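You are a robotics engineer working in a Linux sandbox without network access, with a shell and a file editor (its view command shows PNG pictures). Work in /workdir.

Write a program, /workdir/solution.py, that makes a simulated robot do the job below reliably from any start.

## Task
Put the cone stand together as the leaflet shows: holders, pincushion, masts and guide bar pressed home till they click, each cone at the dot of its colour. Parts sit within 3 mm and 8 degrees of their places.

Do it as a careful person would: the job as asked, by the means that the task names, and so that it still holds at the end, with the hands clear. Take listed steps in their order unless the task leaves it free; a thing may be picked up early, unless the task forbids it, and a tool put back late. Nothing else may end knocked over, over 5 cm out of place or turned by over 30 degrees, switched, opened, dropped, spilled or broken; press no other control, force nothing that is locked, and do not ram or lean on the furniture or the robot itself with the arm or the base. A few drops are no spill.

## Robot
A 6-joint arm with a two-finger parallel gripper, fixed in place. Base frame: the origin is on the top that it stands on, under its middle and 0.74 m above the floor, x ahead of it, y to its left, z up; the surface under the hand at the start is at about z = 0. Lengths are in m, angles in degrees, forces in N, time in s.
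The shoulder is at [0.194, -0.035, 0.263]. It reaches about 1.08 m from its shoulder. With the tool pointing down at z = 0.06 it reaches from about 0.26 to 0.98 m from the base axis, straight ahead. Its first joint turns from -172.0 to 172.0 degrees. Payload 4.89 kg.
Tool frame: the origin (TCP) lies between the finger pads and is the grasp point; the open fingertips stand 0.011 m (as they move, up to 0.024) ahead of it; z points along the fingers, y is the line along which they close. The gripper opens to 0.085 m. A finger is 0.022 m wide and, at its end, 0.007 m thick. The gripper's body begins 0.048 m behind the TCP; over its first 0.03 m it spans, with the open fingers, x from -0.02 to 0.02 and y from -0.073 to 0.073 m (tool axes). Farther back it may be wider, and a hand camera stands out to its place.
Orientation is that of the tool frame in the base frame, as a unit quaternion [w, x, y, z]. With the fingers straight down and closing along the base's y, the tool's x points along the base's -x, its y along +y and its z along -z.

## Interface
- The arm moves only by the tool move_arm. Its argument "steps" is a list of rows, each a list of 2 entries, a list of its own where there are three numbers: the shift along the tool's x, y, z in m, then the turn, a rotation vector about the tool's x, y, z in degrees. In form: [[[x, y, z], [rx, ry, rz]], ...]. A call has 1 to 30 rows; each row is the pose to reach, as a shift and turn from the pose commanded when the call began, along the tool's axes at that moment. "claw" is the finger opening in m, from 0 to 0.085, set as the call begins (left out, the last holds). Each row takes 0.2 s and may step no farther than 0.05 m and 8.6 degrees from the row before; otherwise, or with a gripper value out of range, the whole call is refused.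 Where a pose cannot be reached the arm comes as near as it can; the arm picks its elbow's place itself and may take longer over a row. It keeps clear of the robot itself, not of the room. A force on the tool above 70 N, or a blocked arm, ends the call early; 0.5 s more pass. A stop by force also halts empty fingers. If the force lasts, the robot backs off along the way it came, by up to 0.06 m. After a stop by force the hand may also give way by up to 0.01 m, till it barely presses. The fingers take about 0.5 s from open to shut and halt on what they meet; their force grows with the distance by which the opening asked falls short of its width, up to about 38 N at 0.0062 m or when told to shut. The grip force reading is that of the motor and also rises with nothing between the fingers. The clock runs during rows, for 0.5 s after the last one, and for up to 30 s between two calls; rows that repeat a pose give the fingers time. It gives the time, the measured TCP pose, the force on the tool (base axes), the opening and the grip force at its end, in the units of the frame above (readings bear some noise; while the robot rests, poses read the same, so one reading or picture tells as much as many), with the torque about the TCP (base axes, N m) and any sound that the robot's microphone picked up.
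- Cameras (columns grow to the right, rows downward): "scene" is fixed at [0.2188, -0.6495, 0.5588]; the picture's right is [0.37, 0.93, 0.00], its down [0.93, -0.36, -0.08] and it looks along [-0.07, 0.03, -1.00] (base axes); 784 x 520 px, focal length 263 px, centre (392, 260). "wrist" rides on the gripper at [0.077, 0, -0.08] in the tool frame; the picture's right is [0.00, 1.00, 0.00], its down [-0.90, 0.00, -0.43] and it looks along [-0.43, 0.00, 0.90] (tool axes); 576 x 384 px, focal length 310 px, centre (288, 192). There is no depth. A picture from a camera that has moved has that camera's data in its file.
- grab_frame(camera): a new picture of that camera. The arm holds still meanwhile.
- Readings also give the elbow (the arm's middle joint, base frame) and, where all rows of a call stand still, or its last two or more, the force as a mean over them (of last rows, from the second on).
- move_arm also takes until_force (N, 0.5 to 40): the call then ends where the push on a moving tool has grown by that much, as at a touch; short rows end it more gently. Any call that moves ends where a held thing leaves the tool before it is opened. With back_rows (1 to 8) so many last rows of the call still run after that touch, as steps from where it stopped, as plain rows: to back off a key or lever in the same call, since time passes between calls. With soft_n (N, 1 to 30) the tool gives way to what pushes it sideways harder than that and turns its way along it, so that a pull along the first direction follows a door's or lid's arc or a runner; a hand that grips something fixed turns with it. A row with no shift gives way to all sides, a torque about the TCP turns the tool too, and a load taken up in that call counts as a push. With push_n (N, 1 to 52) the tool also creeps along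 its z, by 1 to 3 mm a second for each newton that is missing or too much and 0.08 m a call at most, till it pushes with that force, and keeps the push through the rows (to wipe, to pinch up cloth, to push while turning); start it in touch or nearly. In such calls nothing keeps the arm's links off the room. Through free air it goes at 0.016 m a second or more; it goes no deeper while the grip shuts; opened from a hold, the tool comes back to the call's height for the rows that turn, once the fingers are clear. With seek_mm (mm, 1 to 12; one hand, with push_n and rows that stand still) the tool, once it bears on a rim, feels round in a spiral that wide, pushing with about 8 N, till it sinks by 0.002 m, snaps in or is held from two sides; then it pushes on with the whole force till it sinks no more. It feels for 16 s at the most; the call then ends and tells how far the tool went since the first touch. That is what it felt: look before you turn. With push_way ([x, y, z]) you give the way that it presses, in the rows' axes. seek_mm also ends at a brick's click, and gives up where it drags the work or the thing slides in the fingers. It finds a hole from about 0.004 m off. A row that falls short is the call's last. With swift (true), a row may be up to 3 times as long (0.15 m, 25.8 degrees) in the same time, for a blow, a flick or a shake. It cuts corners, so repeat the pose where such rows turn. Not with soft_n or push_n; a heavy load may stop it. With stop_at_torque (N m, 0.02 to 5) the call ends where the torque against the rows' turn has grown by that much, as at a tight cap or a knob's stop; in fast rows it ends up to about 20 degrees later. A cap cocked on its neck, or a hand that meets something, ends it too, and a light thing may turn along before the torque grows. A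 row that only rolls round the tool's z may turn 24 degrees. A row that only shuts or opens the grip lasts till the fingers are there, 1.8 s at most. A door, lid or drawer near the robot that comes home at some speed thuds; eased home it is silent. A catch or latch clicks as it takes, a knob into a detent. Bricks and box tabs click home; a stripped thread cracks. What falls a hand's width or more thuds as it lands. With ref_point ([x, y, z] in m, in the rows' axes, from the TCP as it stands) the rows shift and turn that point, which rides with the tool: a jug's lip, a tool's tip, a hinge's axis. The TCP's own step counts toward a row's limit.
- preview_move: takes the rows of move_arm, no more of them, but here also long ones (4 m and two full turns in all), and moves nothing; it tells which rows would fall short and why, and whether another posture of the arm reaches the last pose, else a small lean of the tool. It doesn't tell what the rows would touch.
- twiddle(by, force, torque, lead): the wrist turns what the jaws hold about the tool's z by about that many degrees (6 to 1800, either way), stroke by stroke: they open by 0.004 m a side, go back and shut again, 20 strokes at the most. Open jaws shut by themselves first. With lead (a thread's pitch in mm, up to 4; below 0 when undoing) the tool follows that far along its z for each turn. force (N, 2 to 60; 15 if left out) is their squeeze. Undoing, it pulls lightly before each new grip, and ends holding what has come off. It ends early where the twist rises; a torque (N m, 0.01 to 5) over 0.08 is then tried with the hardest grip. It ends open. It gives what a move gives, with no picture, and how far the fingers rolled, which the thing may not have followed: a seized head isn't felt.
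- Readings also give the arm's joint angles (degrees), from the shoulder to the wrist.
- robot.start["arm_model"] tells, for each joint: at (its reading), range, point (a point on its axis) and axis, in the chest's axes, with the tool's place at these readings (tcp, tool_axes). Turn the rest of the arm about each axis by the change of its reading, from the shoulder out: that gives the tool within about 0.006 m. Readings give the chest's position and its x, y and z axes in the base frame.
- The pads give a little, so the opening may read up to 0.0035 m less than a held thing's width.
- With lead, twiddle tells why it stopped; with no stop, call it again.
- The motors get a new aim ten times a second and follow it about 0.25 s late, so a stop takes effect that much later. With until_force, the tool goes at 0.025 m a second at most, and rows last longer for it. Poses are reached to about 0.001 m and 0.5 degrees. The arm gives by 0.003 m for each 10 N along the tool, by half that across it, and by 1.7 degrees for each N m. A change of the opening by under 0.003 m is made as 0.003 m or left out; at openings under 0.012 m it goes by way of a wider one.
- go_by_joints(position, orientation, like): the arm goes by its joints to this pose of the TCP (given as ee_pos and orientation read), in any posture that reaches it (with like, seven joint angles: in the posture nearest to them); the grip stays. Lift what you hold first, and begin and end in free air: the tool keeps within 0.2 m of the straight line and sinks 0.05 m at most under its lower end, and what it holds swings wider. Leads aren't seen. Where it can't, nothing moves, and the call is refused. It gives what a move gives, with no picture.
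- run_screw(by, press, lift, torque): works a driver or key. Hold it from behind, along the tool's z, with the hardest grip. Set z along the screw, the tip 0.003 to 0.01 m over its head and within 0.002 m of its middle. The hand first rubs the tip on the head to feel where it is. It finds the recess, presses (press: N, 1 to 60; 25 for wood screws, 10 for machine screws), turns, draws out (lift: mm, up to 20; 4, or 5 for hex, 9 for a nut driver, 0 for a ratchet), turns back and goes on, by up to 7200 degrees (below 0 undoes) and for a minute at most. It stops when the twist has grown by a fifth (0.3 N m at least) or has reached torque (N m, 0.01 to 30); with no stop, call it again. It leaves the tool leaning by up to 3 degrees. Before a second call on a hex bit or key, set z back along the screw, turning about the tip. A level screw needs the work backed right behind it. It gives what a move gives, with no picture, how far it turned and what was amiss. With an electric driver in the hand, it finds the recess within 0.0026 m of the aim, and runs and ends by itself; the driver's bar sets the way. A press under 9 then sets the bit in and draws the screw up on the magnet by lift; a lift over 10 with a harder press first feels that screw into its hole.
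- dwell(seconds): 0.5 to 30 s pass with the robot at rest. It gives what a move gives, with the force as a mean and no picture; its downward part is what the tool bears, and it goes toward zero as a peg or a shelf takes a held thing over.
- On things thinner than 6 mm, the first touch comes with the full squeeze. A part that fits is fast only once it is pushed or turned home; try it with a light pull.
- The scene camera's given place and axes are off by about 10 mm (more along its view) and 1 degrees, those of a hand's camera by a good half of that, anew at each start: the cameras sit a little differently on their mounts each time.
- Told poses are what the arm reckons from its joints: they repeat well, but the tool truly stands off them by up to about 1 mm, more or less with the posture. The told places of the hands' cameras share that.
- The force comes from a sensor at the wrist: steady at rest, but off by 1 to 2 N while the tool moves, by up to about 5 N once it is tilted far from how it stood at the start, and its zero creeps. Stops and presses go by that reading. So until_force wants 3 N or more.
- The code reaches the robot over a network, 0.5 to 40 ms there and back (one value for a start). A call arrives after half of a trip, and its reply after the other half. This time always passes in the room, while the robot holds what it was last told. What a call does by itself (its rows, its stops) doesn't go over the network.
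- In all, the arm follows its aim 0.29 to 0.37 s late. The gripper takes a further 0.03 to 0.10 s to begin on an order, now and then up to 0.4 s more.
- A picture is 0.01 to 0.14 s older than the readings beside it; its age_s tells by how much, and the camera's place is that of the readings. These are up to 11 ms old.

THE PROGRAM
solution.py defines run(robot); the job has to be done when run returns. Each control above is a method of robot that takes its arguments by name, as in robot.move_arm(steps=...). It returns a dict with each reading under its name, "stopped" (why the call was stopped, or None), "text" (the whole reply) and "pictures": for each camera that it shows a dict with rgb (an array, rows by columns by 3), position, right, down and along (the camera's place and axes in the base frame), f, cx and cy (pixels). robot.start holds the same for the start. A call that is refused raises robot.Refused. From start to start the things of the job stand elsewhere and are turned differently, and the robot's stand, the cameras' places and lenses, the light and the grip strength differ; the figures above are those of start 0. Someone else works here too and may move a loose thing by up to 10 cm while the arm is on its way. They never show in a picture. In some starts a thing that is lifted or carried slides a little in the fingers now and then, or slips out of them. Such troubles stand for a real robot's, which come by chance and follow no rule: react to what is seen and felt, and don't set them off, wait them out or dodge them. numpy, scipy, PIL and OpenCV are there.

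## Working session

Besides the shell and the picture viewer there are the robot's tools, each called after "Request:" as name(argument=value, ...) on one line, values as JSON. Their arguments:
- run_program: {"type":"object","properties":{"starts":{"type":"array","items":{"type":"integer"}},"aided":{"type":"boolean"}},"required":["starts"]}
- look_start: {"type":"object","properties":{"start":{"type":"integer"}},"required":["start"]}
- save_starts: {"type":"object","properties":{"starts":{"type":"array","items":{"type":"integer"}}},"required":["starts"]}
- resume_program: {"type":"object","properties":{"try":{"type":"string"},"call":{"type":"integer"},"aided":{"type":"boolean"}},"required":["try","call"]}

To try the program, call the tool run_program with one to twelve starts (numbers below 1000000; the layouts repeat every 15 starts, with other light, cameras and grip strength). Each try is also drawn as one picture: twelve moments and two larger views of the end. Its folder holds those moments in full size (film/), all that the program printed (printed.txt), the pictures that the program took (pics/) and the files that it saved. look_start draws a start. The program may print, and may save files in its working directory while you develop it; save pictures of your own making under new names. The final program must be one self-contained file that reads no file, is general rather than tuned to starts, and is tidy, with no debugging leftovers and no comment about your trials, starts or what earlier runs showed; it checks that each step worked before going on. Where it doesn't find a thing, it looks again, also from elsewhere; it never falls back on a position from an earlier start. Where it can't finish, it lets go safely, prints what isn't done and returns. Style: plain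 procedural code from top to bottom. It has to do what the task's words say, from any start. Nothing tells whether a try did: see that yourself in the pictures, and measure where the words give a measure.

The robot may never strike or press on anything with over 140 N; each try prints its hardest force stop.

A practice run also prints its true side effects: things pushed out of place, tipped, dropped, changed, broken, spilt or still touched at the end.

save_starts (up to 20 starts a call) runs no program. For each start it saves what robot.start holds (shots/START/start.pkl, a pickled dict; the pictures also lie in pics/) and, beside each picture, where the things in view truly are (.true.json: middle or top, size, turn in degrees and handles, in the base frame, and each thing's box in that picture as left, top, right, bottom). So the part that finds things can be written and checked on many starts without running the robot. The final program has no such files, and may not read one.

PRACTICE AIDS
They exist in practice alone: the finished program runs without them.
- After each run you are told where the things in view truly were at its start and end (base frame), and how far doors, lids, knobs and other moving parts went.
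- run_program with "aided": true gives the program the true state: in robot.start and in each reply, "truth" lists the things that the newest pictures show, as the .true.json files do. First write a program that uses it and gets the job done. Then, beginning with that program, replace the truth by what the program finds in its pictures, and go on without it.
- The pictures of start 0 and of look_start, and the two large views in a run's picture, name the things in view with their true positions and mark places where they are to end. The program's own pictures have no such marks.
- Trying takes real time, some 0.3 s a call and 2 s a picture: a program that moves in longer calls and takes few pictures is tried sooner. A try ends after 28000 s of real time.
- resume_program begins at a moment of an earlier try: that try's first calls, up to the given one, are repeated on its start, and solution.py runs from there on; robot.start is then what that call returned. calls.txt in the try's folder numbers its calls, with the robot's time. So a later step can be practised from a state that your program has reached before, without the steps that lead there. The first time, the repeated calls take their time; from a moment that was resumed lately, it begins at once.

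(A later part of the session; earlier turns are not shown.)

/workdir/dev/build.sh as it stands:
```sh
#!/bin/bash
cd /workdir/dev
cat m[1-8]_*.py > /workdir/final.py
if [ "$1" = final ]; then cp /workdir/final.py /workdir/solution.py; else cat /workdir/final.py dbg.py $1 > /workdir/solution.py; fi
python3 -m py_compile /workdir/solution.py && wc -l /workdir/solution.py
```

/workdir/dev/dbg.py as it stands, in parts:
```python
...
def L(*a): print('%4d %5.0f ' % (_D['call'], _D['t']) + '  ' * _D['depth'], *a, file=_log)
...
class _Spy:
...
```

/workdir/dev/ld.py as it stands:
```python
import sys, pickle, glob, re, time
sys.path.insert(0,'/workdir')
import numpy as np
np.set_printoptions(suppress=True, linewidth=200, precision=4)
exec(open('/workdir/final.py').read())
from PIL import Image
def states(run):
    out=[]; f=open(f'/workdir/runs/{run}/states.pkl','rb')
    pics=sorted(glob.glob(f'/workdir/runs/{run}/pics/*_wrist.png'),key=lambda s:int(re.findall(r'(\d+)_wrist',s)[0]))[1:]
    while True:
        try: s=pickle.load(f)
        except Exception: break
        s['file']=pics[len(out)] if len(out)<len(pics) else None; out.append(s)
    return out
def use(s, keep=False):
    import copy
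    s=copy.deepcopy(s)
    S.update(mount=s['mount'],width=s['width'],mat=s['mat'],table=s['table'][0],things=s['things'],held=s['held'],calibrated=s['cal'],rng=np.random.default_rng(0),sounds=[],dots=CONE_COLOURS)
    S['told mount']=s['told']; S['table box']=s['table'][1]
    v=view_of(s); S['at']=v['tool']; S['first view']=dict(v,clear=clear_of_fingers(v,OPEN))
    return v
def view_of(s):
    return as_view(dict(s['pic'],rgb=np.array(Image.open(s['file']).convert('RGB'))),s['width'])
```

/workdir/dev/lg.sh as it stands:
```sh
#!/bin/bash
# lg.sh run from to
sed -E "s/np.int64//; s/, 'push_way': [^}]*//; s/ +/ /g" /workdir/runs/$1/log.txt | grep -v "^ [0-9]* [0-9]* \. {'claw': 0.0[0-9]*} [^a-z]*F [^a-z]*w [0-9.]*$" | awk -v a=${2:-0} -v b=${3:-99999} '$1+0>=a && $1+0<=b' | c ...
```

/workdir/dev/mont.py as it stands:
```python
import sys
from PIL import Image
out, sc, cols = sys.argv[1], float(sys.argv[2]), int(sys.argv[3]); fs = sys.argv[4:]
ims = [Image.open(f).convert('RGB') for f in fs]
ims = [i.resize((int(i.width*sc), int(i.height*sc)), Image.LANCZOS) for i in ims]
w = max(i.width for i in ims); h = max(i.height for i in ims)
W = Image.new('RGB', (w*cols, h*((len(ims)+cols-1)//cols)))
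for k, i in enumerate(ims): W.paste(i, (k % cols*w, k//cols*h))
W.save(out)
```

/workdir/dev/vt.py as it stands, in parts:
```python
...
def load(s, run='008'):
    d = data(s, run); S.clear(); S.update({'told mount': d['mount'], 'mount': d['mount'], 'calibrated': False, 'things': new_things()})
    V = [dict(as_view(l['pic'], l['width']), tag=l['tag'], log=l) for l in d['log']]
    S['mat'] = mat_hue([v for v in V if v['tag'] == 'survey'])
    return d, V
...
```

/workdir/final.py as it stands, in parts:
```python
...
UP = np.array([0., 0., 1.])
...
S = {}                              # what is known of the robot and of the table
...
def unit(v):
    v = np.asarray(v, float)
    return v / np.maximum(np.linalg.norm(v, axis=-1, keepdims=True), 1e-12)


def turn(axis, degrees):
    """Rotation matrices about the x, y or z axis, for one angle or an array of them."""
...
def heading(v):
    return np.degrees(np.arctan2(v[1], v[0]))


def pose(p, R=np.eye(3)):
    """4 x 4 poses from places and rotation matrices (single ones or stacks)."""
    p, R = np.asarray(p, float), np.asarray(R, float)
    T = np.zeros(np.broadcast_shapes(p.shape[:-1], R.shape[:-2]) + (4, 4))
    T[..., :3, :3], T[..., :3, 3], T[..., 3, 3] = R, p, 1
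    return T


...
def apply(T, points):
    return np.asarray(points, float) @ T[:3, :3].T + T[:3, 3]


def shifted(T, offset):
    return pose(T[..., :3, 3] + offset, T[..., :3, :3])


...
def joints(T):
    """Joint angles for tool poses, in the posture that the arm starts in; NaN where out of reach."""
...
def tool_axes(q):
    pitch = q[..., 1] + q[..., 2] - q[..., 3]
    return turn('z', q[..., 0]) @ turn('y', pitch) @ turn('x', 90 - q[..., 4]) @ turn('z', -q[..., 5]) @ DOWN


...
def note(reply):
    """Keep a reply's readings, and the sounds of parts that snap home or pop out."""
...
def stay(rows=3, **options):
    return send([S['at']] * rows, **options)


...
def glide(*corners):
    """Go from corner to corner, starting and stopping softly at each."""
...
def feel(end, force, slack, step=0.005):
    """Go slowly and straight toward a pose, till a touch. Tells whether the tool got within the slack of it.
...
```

View /workdir/tmp/a.png

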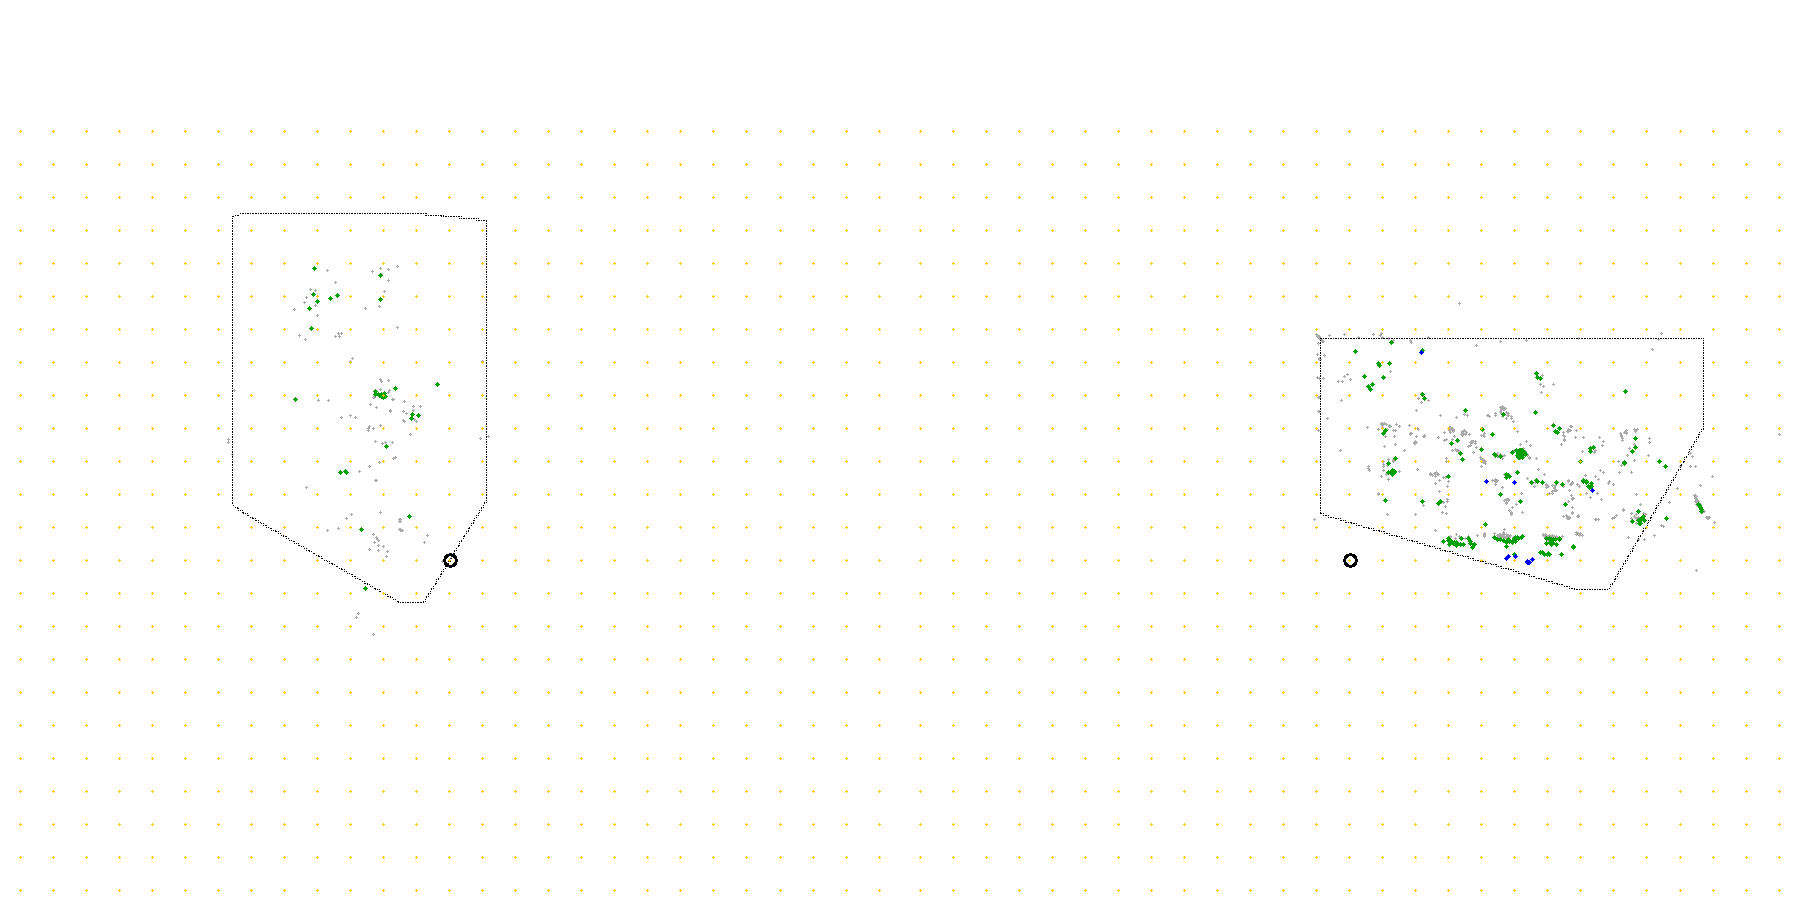

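```bash
cd /workdir/dev; python3 mont.py ../tmp/a.png 1 2 ../shots/{0,6,1,11}/pics/000_scene.png; for s in 0 6 1 11 3 7; do python3 -c "
import json;d=json.load(open('/workdir/shots/$s/pics/000_scene.json'));print($s,{k:v for k,v in d.items() if k in('position','along','right','f')})"; done
```

```text
0 {'position': [0.2188, -0.6495, 0.5588], 'right': [0.3658, 0.9307, 0.0], 'along': [-0.0744, 0.0292, -0.9968], 'f': 262.7}
6 {'position': [0.2203, -0.6452, 0.72], 'right': [0.9979, -0.065, 0.0], 'along': [0.0205, 0.3149, -0.9489], 'f': 285.3}
1 {'position': [0.0555, 0.6422, 0.7221], 'right': [-0.8186, -0.5743, 0.0], 'along': [0.3643, -0.5193, -0.7731], 'f': 340.5}
11 {'position': [0.2236, 0.4928, 0.7215], 'right': [-0.8961, -0.4438, 0.0], 'along': [0.2367, -0.478, -0.8459], 'f': 307.0}
3 {'position': [0.2142, -0.6485, 0.7205], 'right': [0.2532, 0.9674, 0.0], 'along': [-0.3795, 0.0993, -0.9199], 'f': 262.7}
7 {'position': [0.2242, -0.65, 0.5598], 'right': [0.0152, -0.9999, 0.0], 'along': [0.2791, 0.0042, -0.9602], 'f': 318.6}
```

View /workdir/tmp/a.png

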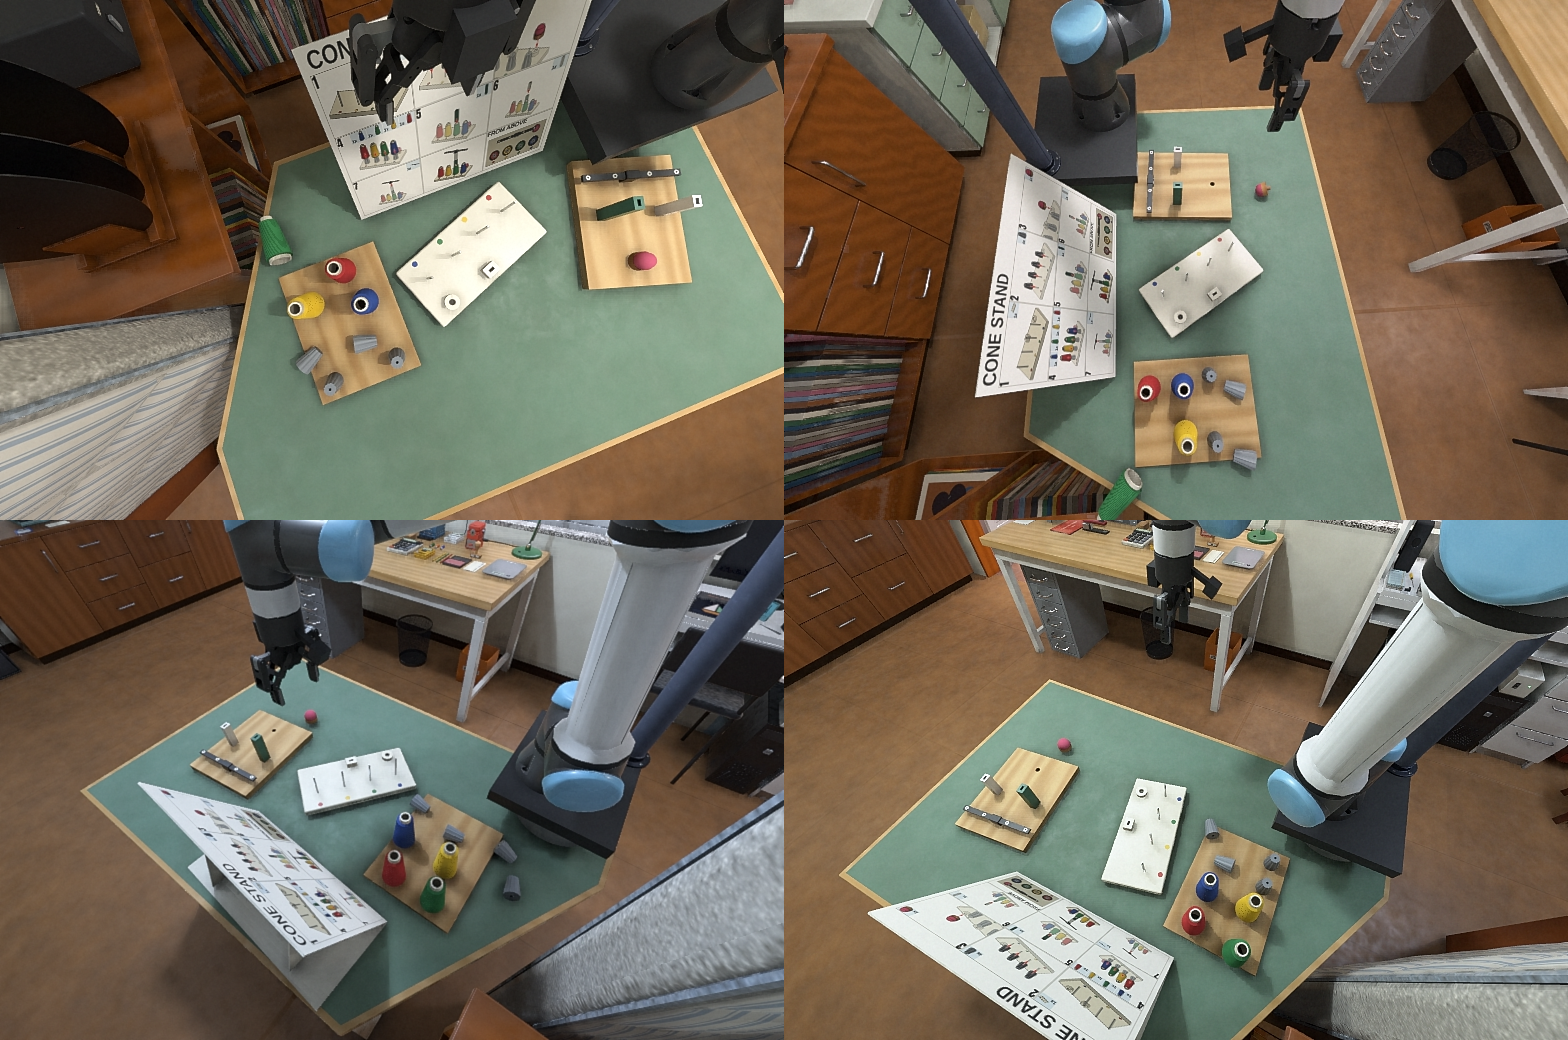

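```bash
cd /workdir/dev; cat > q2.py <<'E'
exec(open('ld.py').read())
import json
def ray(s,u,v):
    d=json.load(open(f'/workdir/shots/{s}/pics/000_scene.json'))
    return np.array(d['position']), unit(np.array(d['along'])+np.array(d['right'])*(u-392)/d['f']+np.array(d['down'])*(v-260)/d['f'])
to1=lambda p,t=1:np.array([p[1]+0.95*t,-p[0]+0.56*t,p[2]])
for s,pts in ((0,[(0,338),(120,322),(232,308),(0,420),(120,378),(235,335)]),(1,[(490,472),(640,368),(783,272),(570,519),(680,470),(783,422)]),(11,[(565,492),(680,468),(783,446)])):
    for u,v in pts:
        o,r=ray(s,u,v)
        if s==0: o,r=to1(o),to1(r,0)
        print(s,(u,v),o.round(3),'bearing %.1f'%heading(r),'elev %.1f'%np.degrees(np.arcsin(r[2])))
for p,q in (((0.0293,0.2355,0.1012),[88,21,154,155,118,102]),):
    T=pose(p,tool_axes(np.array(q,float))); print(joints(T), T[:3,3]-0.242*T[:3,2], 'cam',apply(T,[0.08,0,-0.095]))
E
python3 q2.py; tail -3 ../runs/013_start1/calls.txt; ls ../runs/013_start1/film
```

```text
0 (0, 338) [0.3   0.341 0.559] bearing 166.8 elev -34.1
0 (120, 322) [0.3   0.341 0.559] bearing 167.1 elev -44.1
0 (232, 308) [0.3   0.341 0.559] bearing 168.1 elev -58.6
0 (0, 420) [0.3   0.341 0.559] bearing 178.0 elev -33.4
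0 (120, 378) [0.3   0.341 0.559] bearing 178.1 elev -43.2
0 (235, 335) [0.3   0.341 0.559] bearing 177.4 elev -58.2
1 (490, 472) [0.056 0.642 0.722] bearing -117.0 elev -74.4
1 (640, 368) [0.056 0.642 0.722] bearing -116.8 elev -49.7
1 (783, 272) [0.056 0.642 0.722] bearing -117.1 elev -31.5
1 (570, 519) [0.056 0.642 0.722] bearing -139.9 elev -67.3
1 (680, 470) [0.056 0.642 0.722] bearing -134.4 elev -53.5
1 (783, 422) [0.056 0.642 0.722] bearing -131.9 elev -42.4
11 (565, 492) [0.224 0.493 0.722] bearing -164.3 elev -65.3
11 (680, 468) [0.224 0.493 0.722] bearing -156.1 elev -52.1
11 (783, 446) [0.224 0.493 0.722] bearing -152.7 elev -42.5
[ 91.4027   5.5171 146.8075 130.6758 116.7899 105.5822] [-0.0817  0.3125  0.302 ] cam [-0.0832  0.2712  0.1398]
298 691.6 s move_arm
299 691.6 s grab_frame
300 694.0 s move_arm
00_0s.png
01_30s.png
02_65s.png
03_114s.png
04_148s.png
05_189s.png
06_245s.png
07_305s.png
08_381s.png
09_477s.png
10_591s.png
11_694s.png
```

```bash
cd /workdir/dev; grep -h "out of reach, appr" ../runs/013_*/log.txt | sed -E 's/ +/ /g' | cut -c1-260; ./lg.sh 013_start6 0 1100 160 | grep -v "push_n\|base_stayed\|line_up ->\|free_hand\|'claw': 0}\|until_force': 6" | awk '$1>=34' | grep -v "^ [a-z]" | head -150
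```

```text
 179 414 . {} [0.0129 0.27 0.1539] F [ 0. 1.3 -1.8] w 0.0329 out of reach, approached as far as the arm can: row 8 (row 8: the arm would meet the robot's body; short by 0.006 m and 0.0 degrees)
 191 445 . {} [0.1111 0.2405 0.1749] F [ 1.3 0.1 -1.3] w 0.0851 out of reach, approached as far as the arm can: row 16 (row 16: the arm would meet the robot's body; short by 0.005 m and 0.0 degrees)
 34 85 measure_base -> at [ 0.301 -0.475 0.043] tilt 0 err [ 0.2 -0.3 0.7] tilt 0.0/0 yaw -0.2 marks 0.94 mount [-3.2941 -4.1483 9.4131]
 34 85 learn_table -> ('red', 'yellow', 'green', 'blue')
 34 85 advance ==== holder (failures 0)
 38 112 study -> holder at [ 0.298 -0.831 0.03 ] tilt 0 err [-0.1 -0.3 -1.1] tilt 0.0/0
 38 112 take holder tool tilt 0 at [ 0. 0. 12.] open 0.049 gap 15.7 q [-83. 67. 45. 112. 90. 82.]
 45 132 put_in holder
 47 139 check_grip shift [-0. 0.1 0.2] turn [ 0.2 -0.4 0. ] support 0.45 at [ 0.26 -0.475 0.13 ] tilt 0 err [-0.1 0. -1.7] tilt 0.5/0
 49 144 . {'until_force': 4} [ 0.2608 -0.4748 0.0807] F [ 0.1 -0.7 -3.1] w 0.0323 stopped in row 11: touch
 57 156 put_in -> done
 57 156 advance ==== holder (failures 0)
 62 168 study -> holder at [ 0.298 -0.699 0.029] tilt 0 err [-0.1 -0.1 -1.6] tilt 0.0/0
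 62 168 take holder tool tilt 0 at [ 0. 0. 12.] open 0.049 gap 12.5 q [-82. 50. 80. 130. 90. -64.]
 68 180 put_in holder
 70 186 check_grip shift [-0.5 0. 0.2] turn [ 0.1 0.1 -0. ] support 0.51 at [ 0.203 -0.511 0.133] tilt 0 err [ 0.4 -0.5 -1.4] tilt 0.3/0
 72 191 . {'until_force': 4} [ 0.2014 -0.5111 0.0835] F [0.6 0.5 0.4] w 0.0323 stopped in row 11: touch
 82 205 put_in -> done
 82 205 advance ==== holder (failures 0)
 87 216 study -> holder at [ 0.352 -0.728 0.022] tilt 99 err [-0.3 -0.1 -1.8] tilt 98.5/99
 87 216 take holder tool tilt 1 at [-5. 0. 23.] open 0.049 gap 15.2 q [-78. 56. 68. 123. 91. -56.]
 93 229 put_down holder
 95 235 check_grip shift [-0.1 0. 0.3] turn [-0.1 -0.1 0.1] support 0.51 at [ 0.511 -0.589 0.053] tilt 98 err [-0.5 -0.4 -1.5] tilt 97.9/98
 97 240 . {'until_force': 4} [ 0.5101 -0.5905 0.0312] F [-0.3 -0.6 0.4] w 0.032 stopped in row 8: touch
 99 243 put_down -> at [ 0.51 -0.591 0.013] tilt 98
 99 243 advance ==== holder (failures 0)
 104 252 study -> holder at [ 0.509 -0.59 0.013] tilt 100 err [-0.8 -0.4 -0.5] tilt 100.3/99
 104 252 take holder tool tilt 20 at [-5. 0. 21.] open 0.049 gap 13.3 q [-70. 49. 90. 146. 71. -69.]
 110 269 put_down holder
 113 279 . {} [ 0.5305 -0.3668 0.1061] F [1.2 2.3 2. ] w 0.0 heard: thud stopped in row 7: the held thing left the tool
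 113 279 TROUBLE in put_down the holder slipped out of the fingers
 114 280 advance ==== holder (failures 0)
 120 293 study -> holder at [ 0.356 -0.861 0.023] tilt 98 err [-0.5 0.3 -1.2] tilt 97.6/99
 120 293 take holder tool tilt 8 at [-5. 0. 22.] open 0.049 gap 18.3 q [-82. 73. 34. 110. 83. 113.]
 127 311 put_down holder
 129 318 check_grip shift [ 0.5 -0.1 1.2] turn [0. 2.3 0.2] support 0.42 at [ 0.511 -0.59 0.056] tilt 100 err [ 0.2 -0.1 -1.5] tilt 100.4/100
 131 321 . {'until_force': 4} [ 0.5095 -0.5914 0.0441] F [-0.2 -0.6 0.1] w 0.0317 stopped in row 3: touch
 133 324 TROUBLE in put_down something is in the way where the holder was to be left
 134 324 put_down holder
 136 327 check_grip shift [1.2 0.1 7. ] turn [ 0.2 18.2 0.2] support 0.33 at [ 0.512 -0.59 0.048] tilt 116 err [-3.1 -2.7 -5.4] tilt 116.2/136
 138 332 . {'until_force': 4} [ 0.5133 -0.5875 0.0423] F [-0.2 -0.3 0.1] w 0.0317 stopped in row 7: touch
 140 335 put_down -> at [ 0.51 -0.59 0.017] tilt 98
 140 335 advance ==== holder (failures 1)
 145 342 study -> holder at [ 0.513 -0.595 0.014] tilt 101 err [0.2 0.4 0.5] tilt 100.8/99
 145 342 take holder tool tilt 21 at [-5. 0. 21.] open 0.049 gap 15.1 q [-70. 52. 81. 131. 69. -96.]
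 151 356 put_down holder
 154 368 check_grip shift [-1.9 -0.1 1.1] turn [0.1 2.1 0.1] support 0.52 at [ 0.531 -0.05 0.064] tilt 12 err [0.6 0.4 0.5] tilt 11.9/12
 156 372 . {'until_force': 4} [ 0.5218 -0.0642 0.0354] F [1.6 1.3 2.3] w 0.0317 stopped in row 9: touch
 158 376 put_down -> at [ 0.53 -0.05 0.026] tilt 14
 158 376 advance ==== holder (failures 1)
 163 390 study -> holder at [ 0.554 -0.567 0.02 ] tilt 0 err [ 0.2 -0. -2.2] tilt 0.0/0
 163 390 take holder tool tilt 0 at [ 0. 0. 12.] open 0.049 gap 24.1 q [ -59. 52. 77. 129. 90. -134.]
 169 401 put_in holder
 171 407 check_grip shift [-0.3 -0. -0.1] turn [-0.1 -0. 0. ] support 0.58 at [ 0.377 -0.402 0.132] tilt 0 err [ 0.5 0. -1.8] tilt 0.2/0
 173 411 . {'until_force': 4} [ 0.3777 -0.4018 0.0833] F [ 0.1 -0.5 0.2] w 0.0328 stopped in row 11: touch
 182 424 put_in -> done
 182 424 advance ==== holder (failures 1)
 187 434 study -> holder at [ 0.527 -0.058 0.021] tilt 0 err [ 0.3 0.2 -1.1] tilt 0.0/0
 187 434 take holder tool tilt 0 at [ 0. 0. 12.] open 0.049 gap 26.3 q [-24. 28. 129. 157. 90. -41.]
 193 445 put_in holder
 194 447 . {} [ 0.5277 -0.0572 0.1943] F [-0.5 -0.6 -0.3] w 0.0 heard: thud stopped in row 9: the held thing left the tool
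 194 447 TROUBLE in line_up the holder slipped out of the fingers
 195 448 advance ==== holder (failures 2)
 195 448 survey (array([ 0.5277, -0.0572, 0. ]), 0.16, 4)
 201 459 survey (array([ 0.301 , -0.4753, 0.0427]), 0.25, 5)
 214 488 measure_base -> at [ 0.301 -0.475 0.042] tilt 0 err [ 0.1 -0.2 0.3] tilt 0.0/0 yaw -0.2 marks 0.89 mount [-3.2941 -4.1483 9.4131]
 219 501 study -> holder at [ 0.589 -0.105 0.014] tilt 99 err [ 0.2 0.4 -1.4] tilt 98.7/99
 219 501 take holder tool tilt 29 at [-5. 0. 20.] open 0.049 gap 10.9 q [-16. 40. 128. 190. 109. 40.]
 225 517 put_down holder
 226 520 . {} [ 0.5535 -0.0972 0.0599] F [ 0.1 -0.9 -0.3] w 0.0 stopped in row 12: the held thing left the tool
 226 520 TROUBLE in put_down the holder slipped out of the fingers
 227 521 advance ==== holder (failures 3)
 227 521 survey (array([ 0.5535, -0.0972, 0. ]), 0.16, 4)
 238 543 study -> holder at [ 0.582 -0.082 0.014] tilt 101 err [-0.5 -0.4 -0.6] tilt 101.2/99
 238 543 take holder tool tilt 21 at [-5. 0. 21.] open 0.049 gap 14.7 q [-15. 36. 125. 173. 108. 55.]
 244 558 put_down holder
 246 563 check_grip shift [ 0.1 -0. 1.3] turn [-0.1 2.3 -0. ] support 0.54 at [ 0.53 -0.049 0.065] tilt 12 err [ 1.3 0.6 -0.5] tilt 11.7/11
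 248 567 . {'until_force': 4} [ 0.522 -0.0649 0.0327] F [2.2 1.8 2.4] w 0.0323 stopped in row 8: touch
 250 570 put_down -> at [ 0.531 -0.05 0.024] tilt 14
 250 570 advance ==== holder (failures 3)
 256 583 study -> holder at [ 0.526 -0.058 0.02 ] tilt 0 err [ 0.2 0.4 -2. ] tilt 0.0/0
 256 583 take holder tool tilt 0 at [ 0. 0. 12.] open 0.049 gap 24.5 q [-24. 28. 129. 158. 90. -14.]
 262 597 put_in holder
 263 599 . {} [ 0.5266 -0.0576 0.1977] F [-0.6 -1. -0.3] w 0.0 heard: thud stopped in row 9: the held thing left the tool
 263 599 TROUBLE in line_up the holder slipped out of the fingers
 264 600 advance ==== holder (failures 4)
 264 600 survey (array([ 0.5266, -0.0576, 0. ]), 0.16, 4)
 276 629 study -> holder at [ 0.564 -0.108 0.014] tilt 102 err [-0.6 -0.2 -0.7] tilt 102.2/99
 276 629 take holder tool tilt 22 at [-5. 0. 21.] open 0.049 gap 14.2 q [ -31. 36. 107. 123. 82. -160.]
 283 648 put_down holder
 286 659 check_grip shift [0.4 0.3 1.5] turn [0.3 3.5 0.4] support 0.45 at [ 0.531 -0.049 0.065] tilt 11 err [ 1.1 0.8 -0.3] tilt 10.7/10
 288 664 . {'until_force': 4} [ 0.5209 -0.0656 0.0329] F [1.5 1.2 0.9] w 0.0323 stopped in row 9: touch
 290 667 put_down -> at [ 0.53 -0.051 0.024] tilt 14
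 290 667 advance ==== holder (failures 4)
 296 680 study -> holder at [ 0.527 -0.056 0.02 ] tilt 0 err [ 0.1 0.8 -1.8] tilt 0.0/0
 296 680 take holder tool tilt 0 at [ 0. 0. 12.] open 0.049 gap 24.8 q [-23. 28. 129. 157. 90. 148.]
 303 700 put_in holder
 306 708 check_grip shift [ 0.7 0. -0.2] turn [ 0.3 -0.1 -0. ] support 0.54 at [ 0.318 -0.439 0.132] tilt 0 err [ 0.1 -0.4 -1.3] tilt 0.1/0
 308 712 . {'until_force': 4} [ 0.3186 -0.4377 0.0832] F [ 0.5 -0.1 -0.1] w 0.0328 stopped in row 11: touch
 317 725 put_in -> done
 317 725 advance ==== pincushion (failures 0)
 322 737 study -> pincushion at [ 0.497 -0.223 0.018] tilt 117 err [ 0.3 -0.2 -1.6] tilt 117.0/117
 322 737 take pincushion tool tilt 37 at [-5. 0. 11.] open 0.054 gap 17.6 q [-61. 42. 145. 206. 58. 124.]
 328 753 put_down pincushion
 330 758 check_grip shift [ 1. -0. 0.3] turn [-0. -2. 0.] support 0.36 at [ 0.53 -0.31 0.059] tilt 35 err [ 0.7 -0.8 -0.4] tilt 35.1/36
 332 763 . {'until_force': 4} [ 0.5297 -0.2996 0.0336] F [-0.1 -1. 0.3] w 0.0371 stopped in row 8: touch
 334 766 put_down -> at [ 0.53 -0.309 0.019] tilt 37
 334 766 advance ==== pincushion (failures 0)
 339 775 study -> pincushion at [ 0.53 -0.309 0.018] tilt 34 err [-0.1 -0.1 -1. ] tilt 33.7/36
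 339 775 take pincushion tool tilt 34 at [0. 0. 7.] open 0.054 gap 21.7 q [-56. 43. 95. 109. 72. 29.]
 345 790 put_in pincushion
 348 798 check_grip shift [ 2.4 -0. -1.1] turn [-0.3 -0.4 0. ] support 0.65 at [ 0.24 -0.564 0.078] tilt 1 err [-0. 0.3 0.1] tilt 0.9/2
 350 801 . {'until_force': 4} [ 0.2386 -0.5674 0.0624] F [0.5 0.7 1.1] w 0.0371 stopped in row 4: touch
 355 809 put_in -> done
 355 809 advance ==== red cone (failures 0)
 360 818 study -> red cone at [ 0.16 -0.717 0.057] tilt 0 err [-0. -0.3 -1. ] tilt 0.0/0
 360 818 take red cone tool tilt 0 at [ 0. 0. 48.] open 0.063 gap 19.9 q [-93. 45. 83. 128. 90. -48.]
 366 829 put_in red cone
 368 835 check_grip shift [-0.3 0.1 1.3] turn [-0.1 0.3 0. ] support 0.46 at [ 0.378 -0.403 0.158] tilt 0 err [ 0.5 0.3 -1.4] tilt 0.4/0
 370 842 . {'until_force': 4} [ 0.377 -0.4012 0.0908] F [-0.3 0. 0.5] w 0.0432 stopped in row 14: touch
 373 845 in_place -> red cone True support 0.57 at [ 0.377 -0.402 0.069] tilt 0 err [ 0.3 -0.8 -1.6] tilt 0.0/0
 373 845 put_in -> done
 373 845 advance ==== yellow cone (failures 0)
 378 854 study -> yellow cone at [ 0.235 -0.813 0.057] tilt 0 err [ 0.1 -0.2 -1. ] tilt 0.0/0
 378 854 take yellow cone tool tilt 0 at [ 0. 0. 48.] open 0.063 gap 41.1 q [-87. 59. 56. 115. 90. 43.]
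 384 865 put_in yellow cone
 387 873 check_grip shift [ 0.6 -0.1 -0. ] turn [-0.2 -0.1 0. ] support 0.50 at [ 0.319 -0.438 0.159] tilt 0 err [-0.3 0.6 -0.9] tilt 0.3/0
 389 880 . {'until_force': 4} [ 0.3186 -0.4384 0.0906] F [0.2 0.4 0.1] w 0.0435 stopped in row 14: touch
 392 883 in_place -> yellow cone True support 0.79 at [ 0.319 -0.438 0.069] tilt 0 err [-0.2 -0.3 -1.6] tilt 0.0/0
 392 883 put_in -> done
 392 883 advance ==== blue cone (failures 0)
 397 891 study -> blue cone at [ 0.235 -0.717 0.057] tilt 0 err [-0.2 -0.4 -1.3] tilt 0.0/0
 397 891 take blue cone tool tilt 0 at [ 0. 0. 48.] open 0.063 gap 63.0 q [-87. 47. 79. 127. 90. -35.]
 403 902 put_in blue cone
 405 907 check_grip shift [0.8 0. 0.4] turn [ 0.3 0.2 -0. ] support 0.48 at [ 0.2 -0.51 0.157] tilt 1 err [ 0.4 -0.3 -1.3] tilt 0.6/1
 407 913 . {'until_force': 4} [ 0.202 -0.5116 0.0905] F [-0.5 -0.3 -0.3] w 0.0435
 410 916 in_place -> blue cone True support 0.83 at [ 0.202 -0.511 0.069] tilt 0 err [-0.1 -0.1 -1.6] tilt 0.0/0
 410 916 put_in -> done
 410 916 advance ==== green cone (failures 0)
 415 926 study -> green cone at [ 0.091 -0.918 0.02 ] tilt 95 err [ 0.3 0.1 -1.5] tilt 95.1/96
 415 926 take green cone tool tilt 15 at [-9. 0. 45.] open 0.066 gap 11.4 q [-93. 71. 42. 125. 100. 40.]
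 421 941 put_down green cone
 423 947 check_grip shift [ 0.2 -0. 0.7] turn [0.3 0.4 0.2] support 0.80 at [ 0.511 -0.59 0.061] tilt 96 err [ 0.7 -0.2 -1.4] tilt 96.3/97
 425 951 . {'until_force': 4} [ 0.5015 -0.5857 0.032 ] F [-0.2 -0.2 0. ] w 0.0464 stopped in row 9: touch
 427 954 put_down -> at [ 0.51 -0.591 0.02 ] tilt 96
 427 954 advance ==== green cone (failures 0)
 432 961 study -> green cone at [ 0.51 -0.59 0.021] tilt 95 err [-0.3 -0.4 -1.2] tilt 94.9/96
 432 961 take green cone tool tilt 25 at [-9. 0. 55.] open 0.063 gap 18.9 q [-59. 65. 48. 91. 102. 154.]
 438 980 put_down green cone
 441 991 check_grip shift [-0.1 0. 0.9] turn [ 0. -0.4 0. ] support 0.77 at [ 0.529 -0.329 0.088] tilt 1 err [0.5 1.8 0.5] tilt 0.8/1
 443 995 . {'until_force': 4} [ 0.5302 -0.3419 0.0624] F [1.6 3.6 2.2] w 0.0435 stopped in row 9: touch
 445 998 put_down -> at [ 0.53 -0.33 0.049] tilt 0
```

```bash
cd /workdir/dev; ./lg.sh 013_start6 462 660 170 | grep -v "free_hand\|'claw': 0}\|until_force': 6" | head -120; echo ...; ./lg.sh 013_start6 1000 1100 170 | grep -v "free_hand\|'claw': 0}\|until_force': 6"| tail -22
```

```text
 464 1037 check_grip shift [-0.1 -0.1 3.1] turn [ 0.6 -0.2 -0. ] support 0.62 at [ 0.26 -0.475 0.155] tilt 1 err [ 0.9 -0.7 -1. ] tilt 0.5/0
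 464 1037 base_stayed -> True at [ 0.302 -0.476 0.042] tilt 0 err [ 0.6 -0.6 0.4] tilt 0.0/0 yaw -0.3 xy [ 301.6033 -475.5551]
 465 1038 line_up -> home [ 0.258 -0.474 0.1085] tilt 5
 466 1042 . {'until_force': 4} [ 0.2584 -0.4738 0.1095] F [-0.2 0.6 1.7] w 0.04
 469 1045 in_place -> green cone True support 0.75 at [ 0.261 -0.475 0.069] tilt 0 err [-0.3 -1. -1.6] tilt 0.0/0
 469 1045 put_in -> done
 469 1045 advance ==== lower mast (failures 0)
 474 1056 study -> lower mast at [ 0.252 -0.25 0.053] tilt 0 err [ 0.3 0.1 -2.1] tilt 0.0/0 yaw -0.6
 474 1056 take lower mast tool tilt 0 at [ 0. 0. 55.] open 0.034 gap 58.0 q [-78. 1. 152. 153. 90. -73.]
 480 1068 put_in lower mast
 482 1075 check_grip shift [ 0.7 -0. -0.5] turn [ 0. -0. 0.1] support 0.71 at [ 0.327 -0.516 0.114] tilt 0 err [ 0. -0.4 -1.8] tilt 0.2/0 yaw -0.1
 482 1075 base_stayed -> True at [ 0.301 -0.475 0.042] tilt 0 err [ 0.2 -0.1 0.4] tilt 0.0/0 yaw -0.2 xy [ 301.2445 -475.1103]
 483 1077 line_up -> home [ 0.3272 -0.5155 0.1151] tilt 0
 484 1078 . {'until_force': 4} [ 0.3275 -0.5157 0.1165] F [-0.3 0.3 0.7] w 0.0179 stopped in row 5: touch
 485 1080 . {'push_n': 10} [ 0.3276 -0.516 0.1163] F [-1.1 2.9 11.8] w 0.0179
 486 1081 . {'push_n': 17} [ 0.3277 -0.5162 0.1162] F [-1.5 4.4 16.7] w 0.0179
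 487 1082 . {'push_n': 24} [ 0.3273 -0.5157 0.1155] F [-3. 8.3 22.5] w 0.0179 heard: snap
 489 1086 put_in -> done
 489 1086 advance ==== upper mast (failures 0)
 495 1100 study -> upper mast at [ 0.26 -0.13 0.046] tilt 0 err [ 0.3 0.3 -2.1] tilt 0.0/0 yaw -0.4
 495 1100 take upper mast tool tilt 20 at [-3. 0. 41.] open 0.031 gap 58.3 q [-50. 3. 151. 140. 104. -44.]
 501 1113 put_in upper mast
 503 1120 check_grip shift [-6.9 0. 14.7] turn [ 0.2 -1.7 0. ] support 0.38 at [ 0.328 -0.515 0.175] tilt 2 err [ 0.6 1. -16.8] tilt 1.6/0 yaw -0.1
 503 1120 base_stayed -> True at [ 0.301 -0.475 0.042] tilt 0 err [-0.1 -0.5 0.4] tilt 0.0/0 yaw -0.2 xy [ 300.8894 -475.4608]
 504 1122 line_up -> home [ 0.3305 -0.5139 0.2009] tilt 22
 505 1123 . {'until_force': 4} [ 0.3305 -0.5135 0.2013] F [-0.3 1.3 0. ] w 0.0147
 506 1124 . {'push_n': 10} [ 0.3305 -0.5138 0.1989] F [-1.3 3.9 14.2] w 0.0147
 507 1126 . {'push_n': 10} [ 0.3306 -0.5139 0.1989] F [-1.5 2.8 9.9] w 0.0147
 508 1127 . {'push_n': 17} [ 0.3308 -0.5139 0.1989] F [-1.7 4.6 16.5] w 0.0147
 509 1128 . {'push_n': 24} [ 0.3311 -0.5136 0.199 ] F [-2.5 6. 23.4] w 0.0147
 511 1132 press upper mast
 514 1137 . {'until_force': 4} [ 0.3262 -0.5155 0.2146] F [-0.7 0.3 0.2] w 0.0
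 515 1138 . {'push_n': 10} [ 0.3263 -0.5157 0.2033] F [-0.4 0.5 0.3] w 0.0
 516 1140 press upper mast
 518 1144 . {'until_force': 4} [ 0.3256 -0.5164 0.2144] F [-0.5 0.4 0. ] w 0.0
 519 1145 . {'push_n': 10} [ 0.3256 -0.5166 0.2032] F [-0.5 0.1 0. ] w 0.0
 521 1147 in_place -> upper mast False support 0.03 at [ 0.326 -0.516 0.15 ] tilt 0 err [-164.8 -217.3 141.9] tilt 0.0/90 yaw 14.8
 526 1156 in_place -> upper mast False support 0.01 at [ 0.326 -0.516 0.15 ] tilt 0 err [-164.8 -217.3 141.9] tilt 0.0/90 yaw 14.8
 526 1156 TROUBLE in put_in the upper mast is not home
 526 1156 advance ==== upper mast (failures 1)
 530 1164 survey (array([ 0.3262, -0.5163, 0.1499]), 0.16, 4)
 537 1182 base_stayed -> True at [ 0.301 -0.475 0.042] tilt 0 err [ 0.2 -0.5 0.4] tilt 0.0/0 yaw -0.2 xy [ 301.1788 -475.4818]
 542 1195 survey (array([ 0.1715, -0.4887, 0.0275]), 0.3, 4)
 551 1215 base_stayed -> True at [ 0.301 -0.476 0.042] tilt 0 err [-0.1 -0.5 0.4] tilt 0.0/0 yaw -0.2 xy [ 300.8682 -475.511 ]
 551 1215 survey (None, 1.3, 10)
 573 1262 base_stayed -> True at [ 0.301 -0.476 0.042] tilt 0 err [ 0. -0.7 0.4] tilt 0.0/0 yaw -0.2 xy [ 301.0461 -475.671 ]
 577 1272 study -> upper mast at [ 0.492 -0.299 0.006] tilt 90 err [ 0.6 0.1 -2.4] tilt 89.7/90 yaw 0.2
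 577 1272 TROUBLE in advance there is no way to grip the upper mast
 577 1272 advance ==== upper mast (failures 2)
 581 1279 study -> upper mast at [ 0.491 -0.299 0.006] tilt 89 err [ 0. -0.3 -1.8] tilt 88.6/90 yaw 1.0
 581 1279 take upper mast tool tilt 3 at [-0. -2. 50.] open 0.037 gap 8.6 q [-50. 31. 123. 154. 87. 22.]
 587 1293 put_down upper mast
 589 1295 check_grip shift [ 1.5 -0. -0.6] turn [ 0.3 -1.5 0.2] support 0.51 at [ 0.53 -0.209 0.049] tilt 91 err [-0.2 0.3 -1.1] tilt 91.4/91 yaw -0.3
 591 1300 . {'until_force': 4} [ 0.5208 -0.1935 0.0288] F [-0.4 0.6 1.1] w 0.0211 stopped in row 8: touch
 593 1303 put_down -> at [ 0.531 -0.21 0.007] tilt 90
 593 1303 advance ==== upper mast (failures 2)
 598 1310 study -> upper mast at [ 0.525 -0.199 0.006] tilt 90 err [-6.4 11.8 -1.8] tilt 89.9/90 yaw -0.1
 598 1310 take upper mast tool tilt 1 at [-0. -2. 50.] open 0.037 gap 9.4 q [-39. 33. 120. 153. 91. 21.]
 604 1323 put_down upper mast
 606 1325 check_grip shift [ 0.1 -0.1 -0.6] turn [-0.5 0.9 -0. ] support 0.60 at [ 0.53 -0.17 0.048] tilt 91 err [-7.1 11.6 -0.5] tilt 91.1/89 yaw 0.2
 608 1329 . {'until_force': 4} [ 0.5405 -0.188 0.0282] F [-0.7 0.6 0.8] w 0.0211 stopped in row 9: touch
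 610 1332 put_down -> at [ 0.53 -0.17 0.007] tilt 90
 610 1332 advance ==== upper mast (failures 2)
 615 1342 study -> upper mast at [ 0.536 -0.182 0.006] tilt 89 err [ 0.4 -0.9 -1.5] tilt 88.5/90 yaw 0.2
 615 1342 take upper mast tool tilt 2 at [-0. -2. 50.] open 0.037 gap 9.6 q [ -34. 31. 124. 152. 91. -155.]
 621 1353 put_down upper mast
 623 1354 check_grip shift [-0.4 0.3 -0.4] turn [1. 1.6 0.3] support 0.57 at [ 0.529 -0.189 0.047] tilt 91 err [ 0.5 -0.3 -0.5] tilt 91.3/91 yaw -0.3
 625 1358 . {'until_force': 4} [ 0.52 -0.1725 0.0287] F [-0.9 0.9 1. ] w 0.0211 stopped in row 8: touch
 627 1362 put_down -> at [ 0.53 -0.19 0.007] tilt 90
 627 1362 advance ==== upper mast (failures 2)
 632 1369 study -> upper mast at [ 0.529 -0.19 0.007] tilt 90 err [-0.6 -0.1 -1.5] tilt 90.2/90 yaw 0.2
 632 1369 take upper mast tool tilt 0 at [-0. -2. 50.] open 0.037 gap 10.4 q [ -36. 30. 126. 157. 90. -157.]
 638 1382 put_down upper mast
 640 1384 check_grip shift [-0.1 -0.1 -0.2] turn [-0.2 0.1 -0.2] support 0.61 at [ 0.53 -0.149 0.048] tilt 90 err [-0.1 -0.3 -1.2] tilt 89.9/89 yaw 0.3
 642 1388 . {'until_force': 4} [ 0.5195 -0.1311 0.0281] F [-0.8 0.6 0.3] w 0.0211 stopped in row 9: touch
 644 1391 put_down -> at [ 0.53 -0.15 0.007] tilt 90
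 644 1391 advance ==== upper mast (failures 2)
 649 1399 study -> upper mast at [ 0.53 -0.15 0.007] tilt 90 err [-0.2 -0.5 -1.3] tilt 90.3/90 yaw -0.5
 649 1399 take upper mast tool tilt 0 at [-0. -2. 50.] open 0.037 gap 10.7 q [-32. 30. 128. 158. 90. 28.]
 655 1411 put_down upper mast
 657 1413 check_grip shift [0.9 0.1 1.1] turn [ 0.1 -0.1 -0. ] support 0.52 at [ 0.529 -0.19 0.047] tilt 90 err [ 0.5 -0.7 -2. ] tilt 90.5/90 yaw -0.2
 659 1418 . {'until_force': 4} [ 0.5201 -0.1723 0.0288] F [-0.1 0.4 0.9] w 0.0211 stopped in row 8: touch
...
1014 2045 put_down upper mast
1015 2046 . {} [ 0.5193 -0.1315 0.0694] F [-0.3 -0.8 -0.6] w 0.0 stopped in row 5: the held thing left the tool
1015 2046 TROUBLE in put_down the upper mast slipped out of the fingers
1016 2047 advance ==== upper mast (failures 3)
1016 2047 survey (array([ 0.5193, -0.1315, 0. ]), 0.16, 4)
1022 2059 base_stayed -> False at [ 0.301 -0.476 0.042] tilt 0 err [ 0. -0.7 0.4] tilt 0.0/0 yaw -0.2 xy [ 301.0461 -475.671 ]
1022 2059 survey (array([ 0.301 , -0.4757, 0.0424]), 0.25, 5)
1039 2101 TROUBLE in measure_base the marks on the base were not made out
1039 2101 advance ==== upper mast (failures 4)
1039 2101 survey (array([ 0.5193, -0.1315, 0. ]), 0.16, 4)
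1045 2117 base_stayed -> False at [ 0.351 -0.445 0.04 ] tilt 0 err [49.6 30.4 -2.1] tilt 0.0/0 yaw -0.2 xy [ 350.643 -444.5957]
1045 2117 survey (array([ 0.3506, -0.4446, 0.0399]), 0.25, 5)
1064 2169 measure_base -> at [ 0.301 -0.475 0.041] tilt 0 err [ 0.3 -0.4 -1.3] tilt 0.0/0 yaw -0.2 marks 0.43 mount [-3.2941 -4.1483 9.4131]
1065 2172 . {'claw': 0.085} [ 0.2941 -0.4466 0.1738] F [-0.1 -0.6 0.8] w 0.0851
1069 2181 study -> upper mast at [ 0.527 -0.153 0.006] tilt 90 err [-6.7 11.6 -2.1] tilt 89.9/90 yaw 0.0
1069 2181 take upper mast tool tilt 4 at [-0. -2. 50.] open 0.037 gap 6.2 q [-37. 31. 125. 158. 87. 23.]
1070 2184 . {'claw': 0.037} [ 0.5083 -0.1841 0.1126] F [ 0. -0.1 0.7] w 0.0371
1075 2195 put_down upper mast
1077 2197 check_grip shift [-0.7 0.3 -0.6] turn [0.7 1. 0.2] support 0.55 at [ 0.53 -0.151 0.048] tilt 91 err [-6.8 11.2 -0.8] tilt 91.5/89 yaw -0.3
1079 2201 . {'until_force': 4} [ 0.5398 -0.1684 0.0278] F [-0.4 -0.4 0.2] w 0.0211 stopped in row 9: touch
1080 2202 . {'claw': 0.0371} [ 0.5398 -0.1685 0.0278] F [-0.2 -0.3 0.2] w 0.0368
1081 2204 put_down -> at [ 0.53 -0.151 0.006] tilt 90
```

```bash
cd /workdir/dev; cat > x1.py <<'E'


def run(robot):
    R = _Spy(robot)
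    S.clear(); S.update(robot=R, held=None, sounds=[]); note(robot.start)
    top = S['at'].copy()
    def rep(tag, r=None): L(tag, 'off', np.round((S['at'][:3, 3] - top[:3, 3]) * 1000, 1), r or '')
    def push(f):
        r = stay(3, push_n=f, push_way=(-S['at'][2, :3]).tolist()); return r
    r = push(24); rep('repro', r)
    R.grab_frame(camera='wrist') if False else robot.grab_frame(camera='wrist')
    for yaw, opening, dx, dy in [(0, 0, 0, 0), (0, 0, 0.0004, 0.0005), (0, 0, -0.001, 0), (90, 0, 0, 0), (90, 0, 0.001, 0.0005), (35, 0, 0, 0), (35, 0, 0.0007, 0), (0, 0.004, 0, 0), (0, 0.004, 0.001, 0.0005), (90, 0.008, 0, 0), (90, 0.008, 0.0005, 0.001), (0, 0, 0.0004, -0.0005), (0, 0, 0.001, 0.0002)]:
        try:
            glide(pose(top[:3, 3] + 0.02 * UP, S['at'][:3, :3]))
            T = top @ pose([dx, dy, 0], turn('z', yaw))
            glide(shifted(T, 0.02 * UP)); stay(1, claw=opening); glide(shifted(T, 0.006 * UP))
            feel(shifted(T, -0.002 * UP), 4, 0.02)
            L('==== yaw', yaw, 'opening', opening, dx, dy)
            for f in (10, 17, 24, 31, 38, 45):
                r = push(f)
                if r or S['at'][2, 3] < top[2, 3] - 0.004: rep('STOP', r); break
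        except Trouble as e: L('trouble', e)
E
./build.sh x1.py
```

```text
1540 /workdir/solution.py
```

Request:
resume_program(try="013_start0", call=456, aided=true)

```text
start 0: the program ran to its end; ended at 1066 s after 80 calls; force stops 1, the hardest at 322 N; side effects: none; picture: runs/014_start0/film.png
truly, at the start (base frame, m): cone stand base middle [0.222, -0.48, 0.042], turned -69.0 degrees; red overlock cone middle [0.161, -0.738, 0.058], turned 78.0 degrees; yellow overlock cone middle [0.202, -0.822, 0.058], turned 157.0 degrees; green overlock cone middle [0.049, -0.848, 0.022], turned 93.0 degrees; blue overlock cone middle [0.235, -0.717, 0.058], turned 180.0 degrees; cone holder middle [0.36, -0.831, 0.031], turned -180.0 degrees; cone holder middle [0.36, -0.699, 0.031], turned 180.0 degrees; cone holder middle [0.3, -0.857, 0.024], turned 61.0 degrees; cone holder middle [0.31, -0.746, 0.024], turned 80.0 degrees; green lower mast middle [0.247, -0.201, 0.055], turned 163.0 degrees; white upper mast middle [0.283, -0.087, 0.048], turned 163.0 degrees; thread guide bar middle [0.194, -0.122, 0.024], turned 73.0 degrees; pink pincushion middle [0.361, -0.174, 0.03], turned 163.0 degrees; cone stand leaflet middle [-0.024, -0.456, 0.133], turned 90.0 degrees; cone board middle [0.26, -0.765, 0.005], turned 90.0 degrees
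truly, at the end (base frame, m): cone stand base middle [0.303, -0.446, 0.042], turned -69.0 degrees; red overlock cone middle [0.246, -0.357, 0.071], turned 102.0 degrees; yellow overlock cone middle [0.269, -0.422, 0.071], turned 174.0 degrees; green overlock cone middle [0.294, -0.486, 0.071], turned -47.0 degrees; blue overlock cone middle [0.318, -0.55, 0.071], turned -179.0 degrees; green lower mast middle [0.347, -0.429, 0.074], turned 111.0 degrees; white upper mast middle [0.347, -0.429, 0.152], turned -69.0 degrees; thread guide bar middle [0.468, -0.646, 0.009], turned 101.0 degrees; pink pincushion middle [0.379, -0.524, 0.044], turned 116.0 degrees; mast board middle [0.28, -0.149, 0.01], turned 73.0 degrees; cone stand leaflet middle [-0.024, -0.456, 0.133], turned 90.0 degrees; cone board middle [0.26, -0.765, 0.005], turned 90.0 degrees
```

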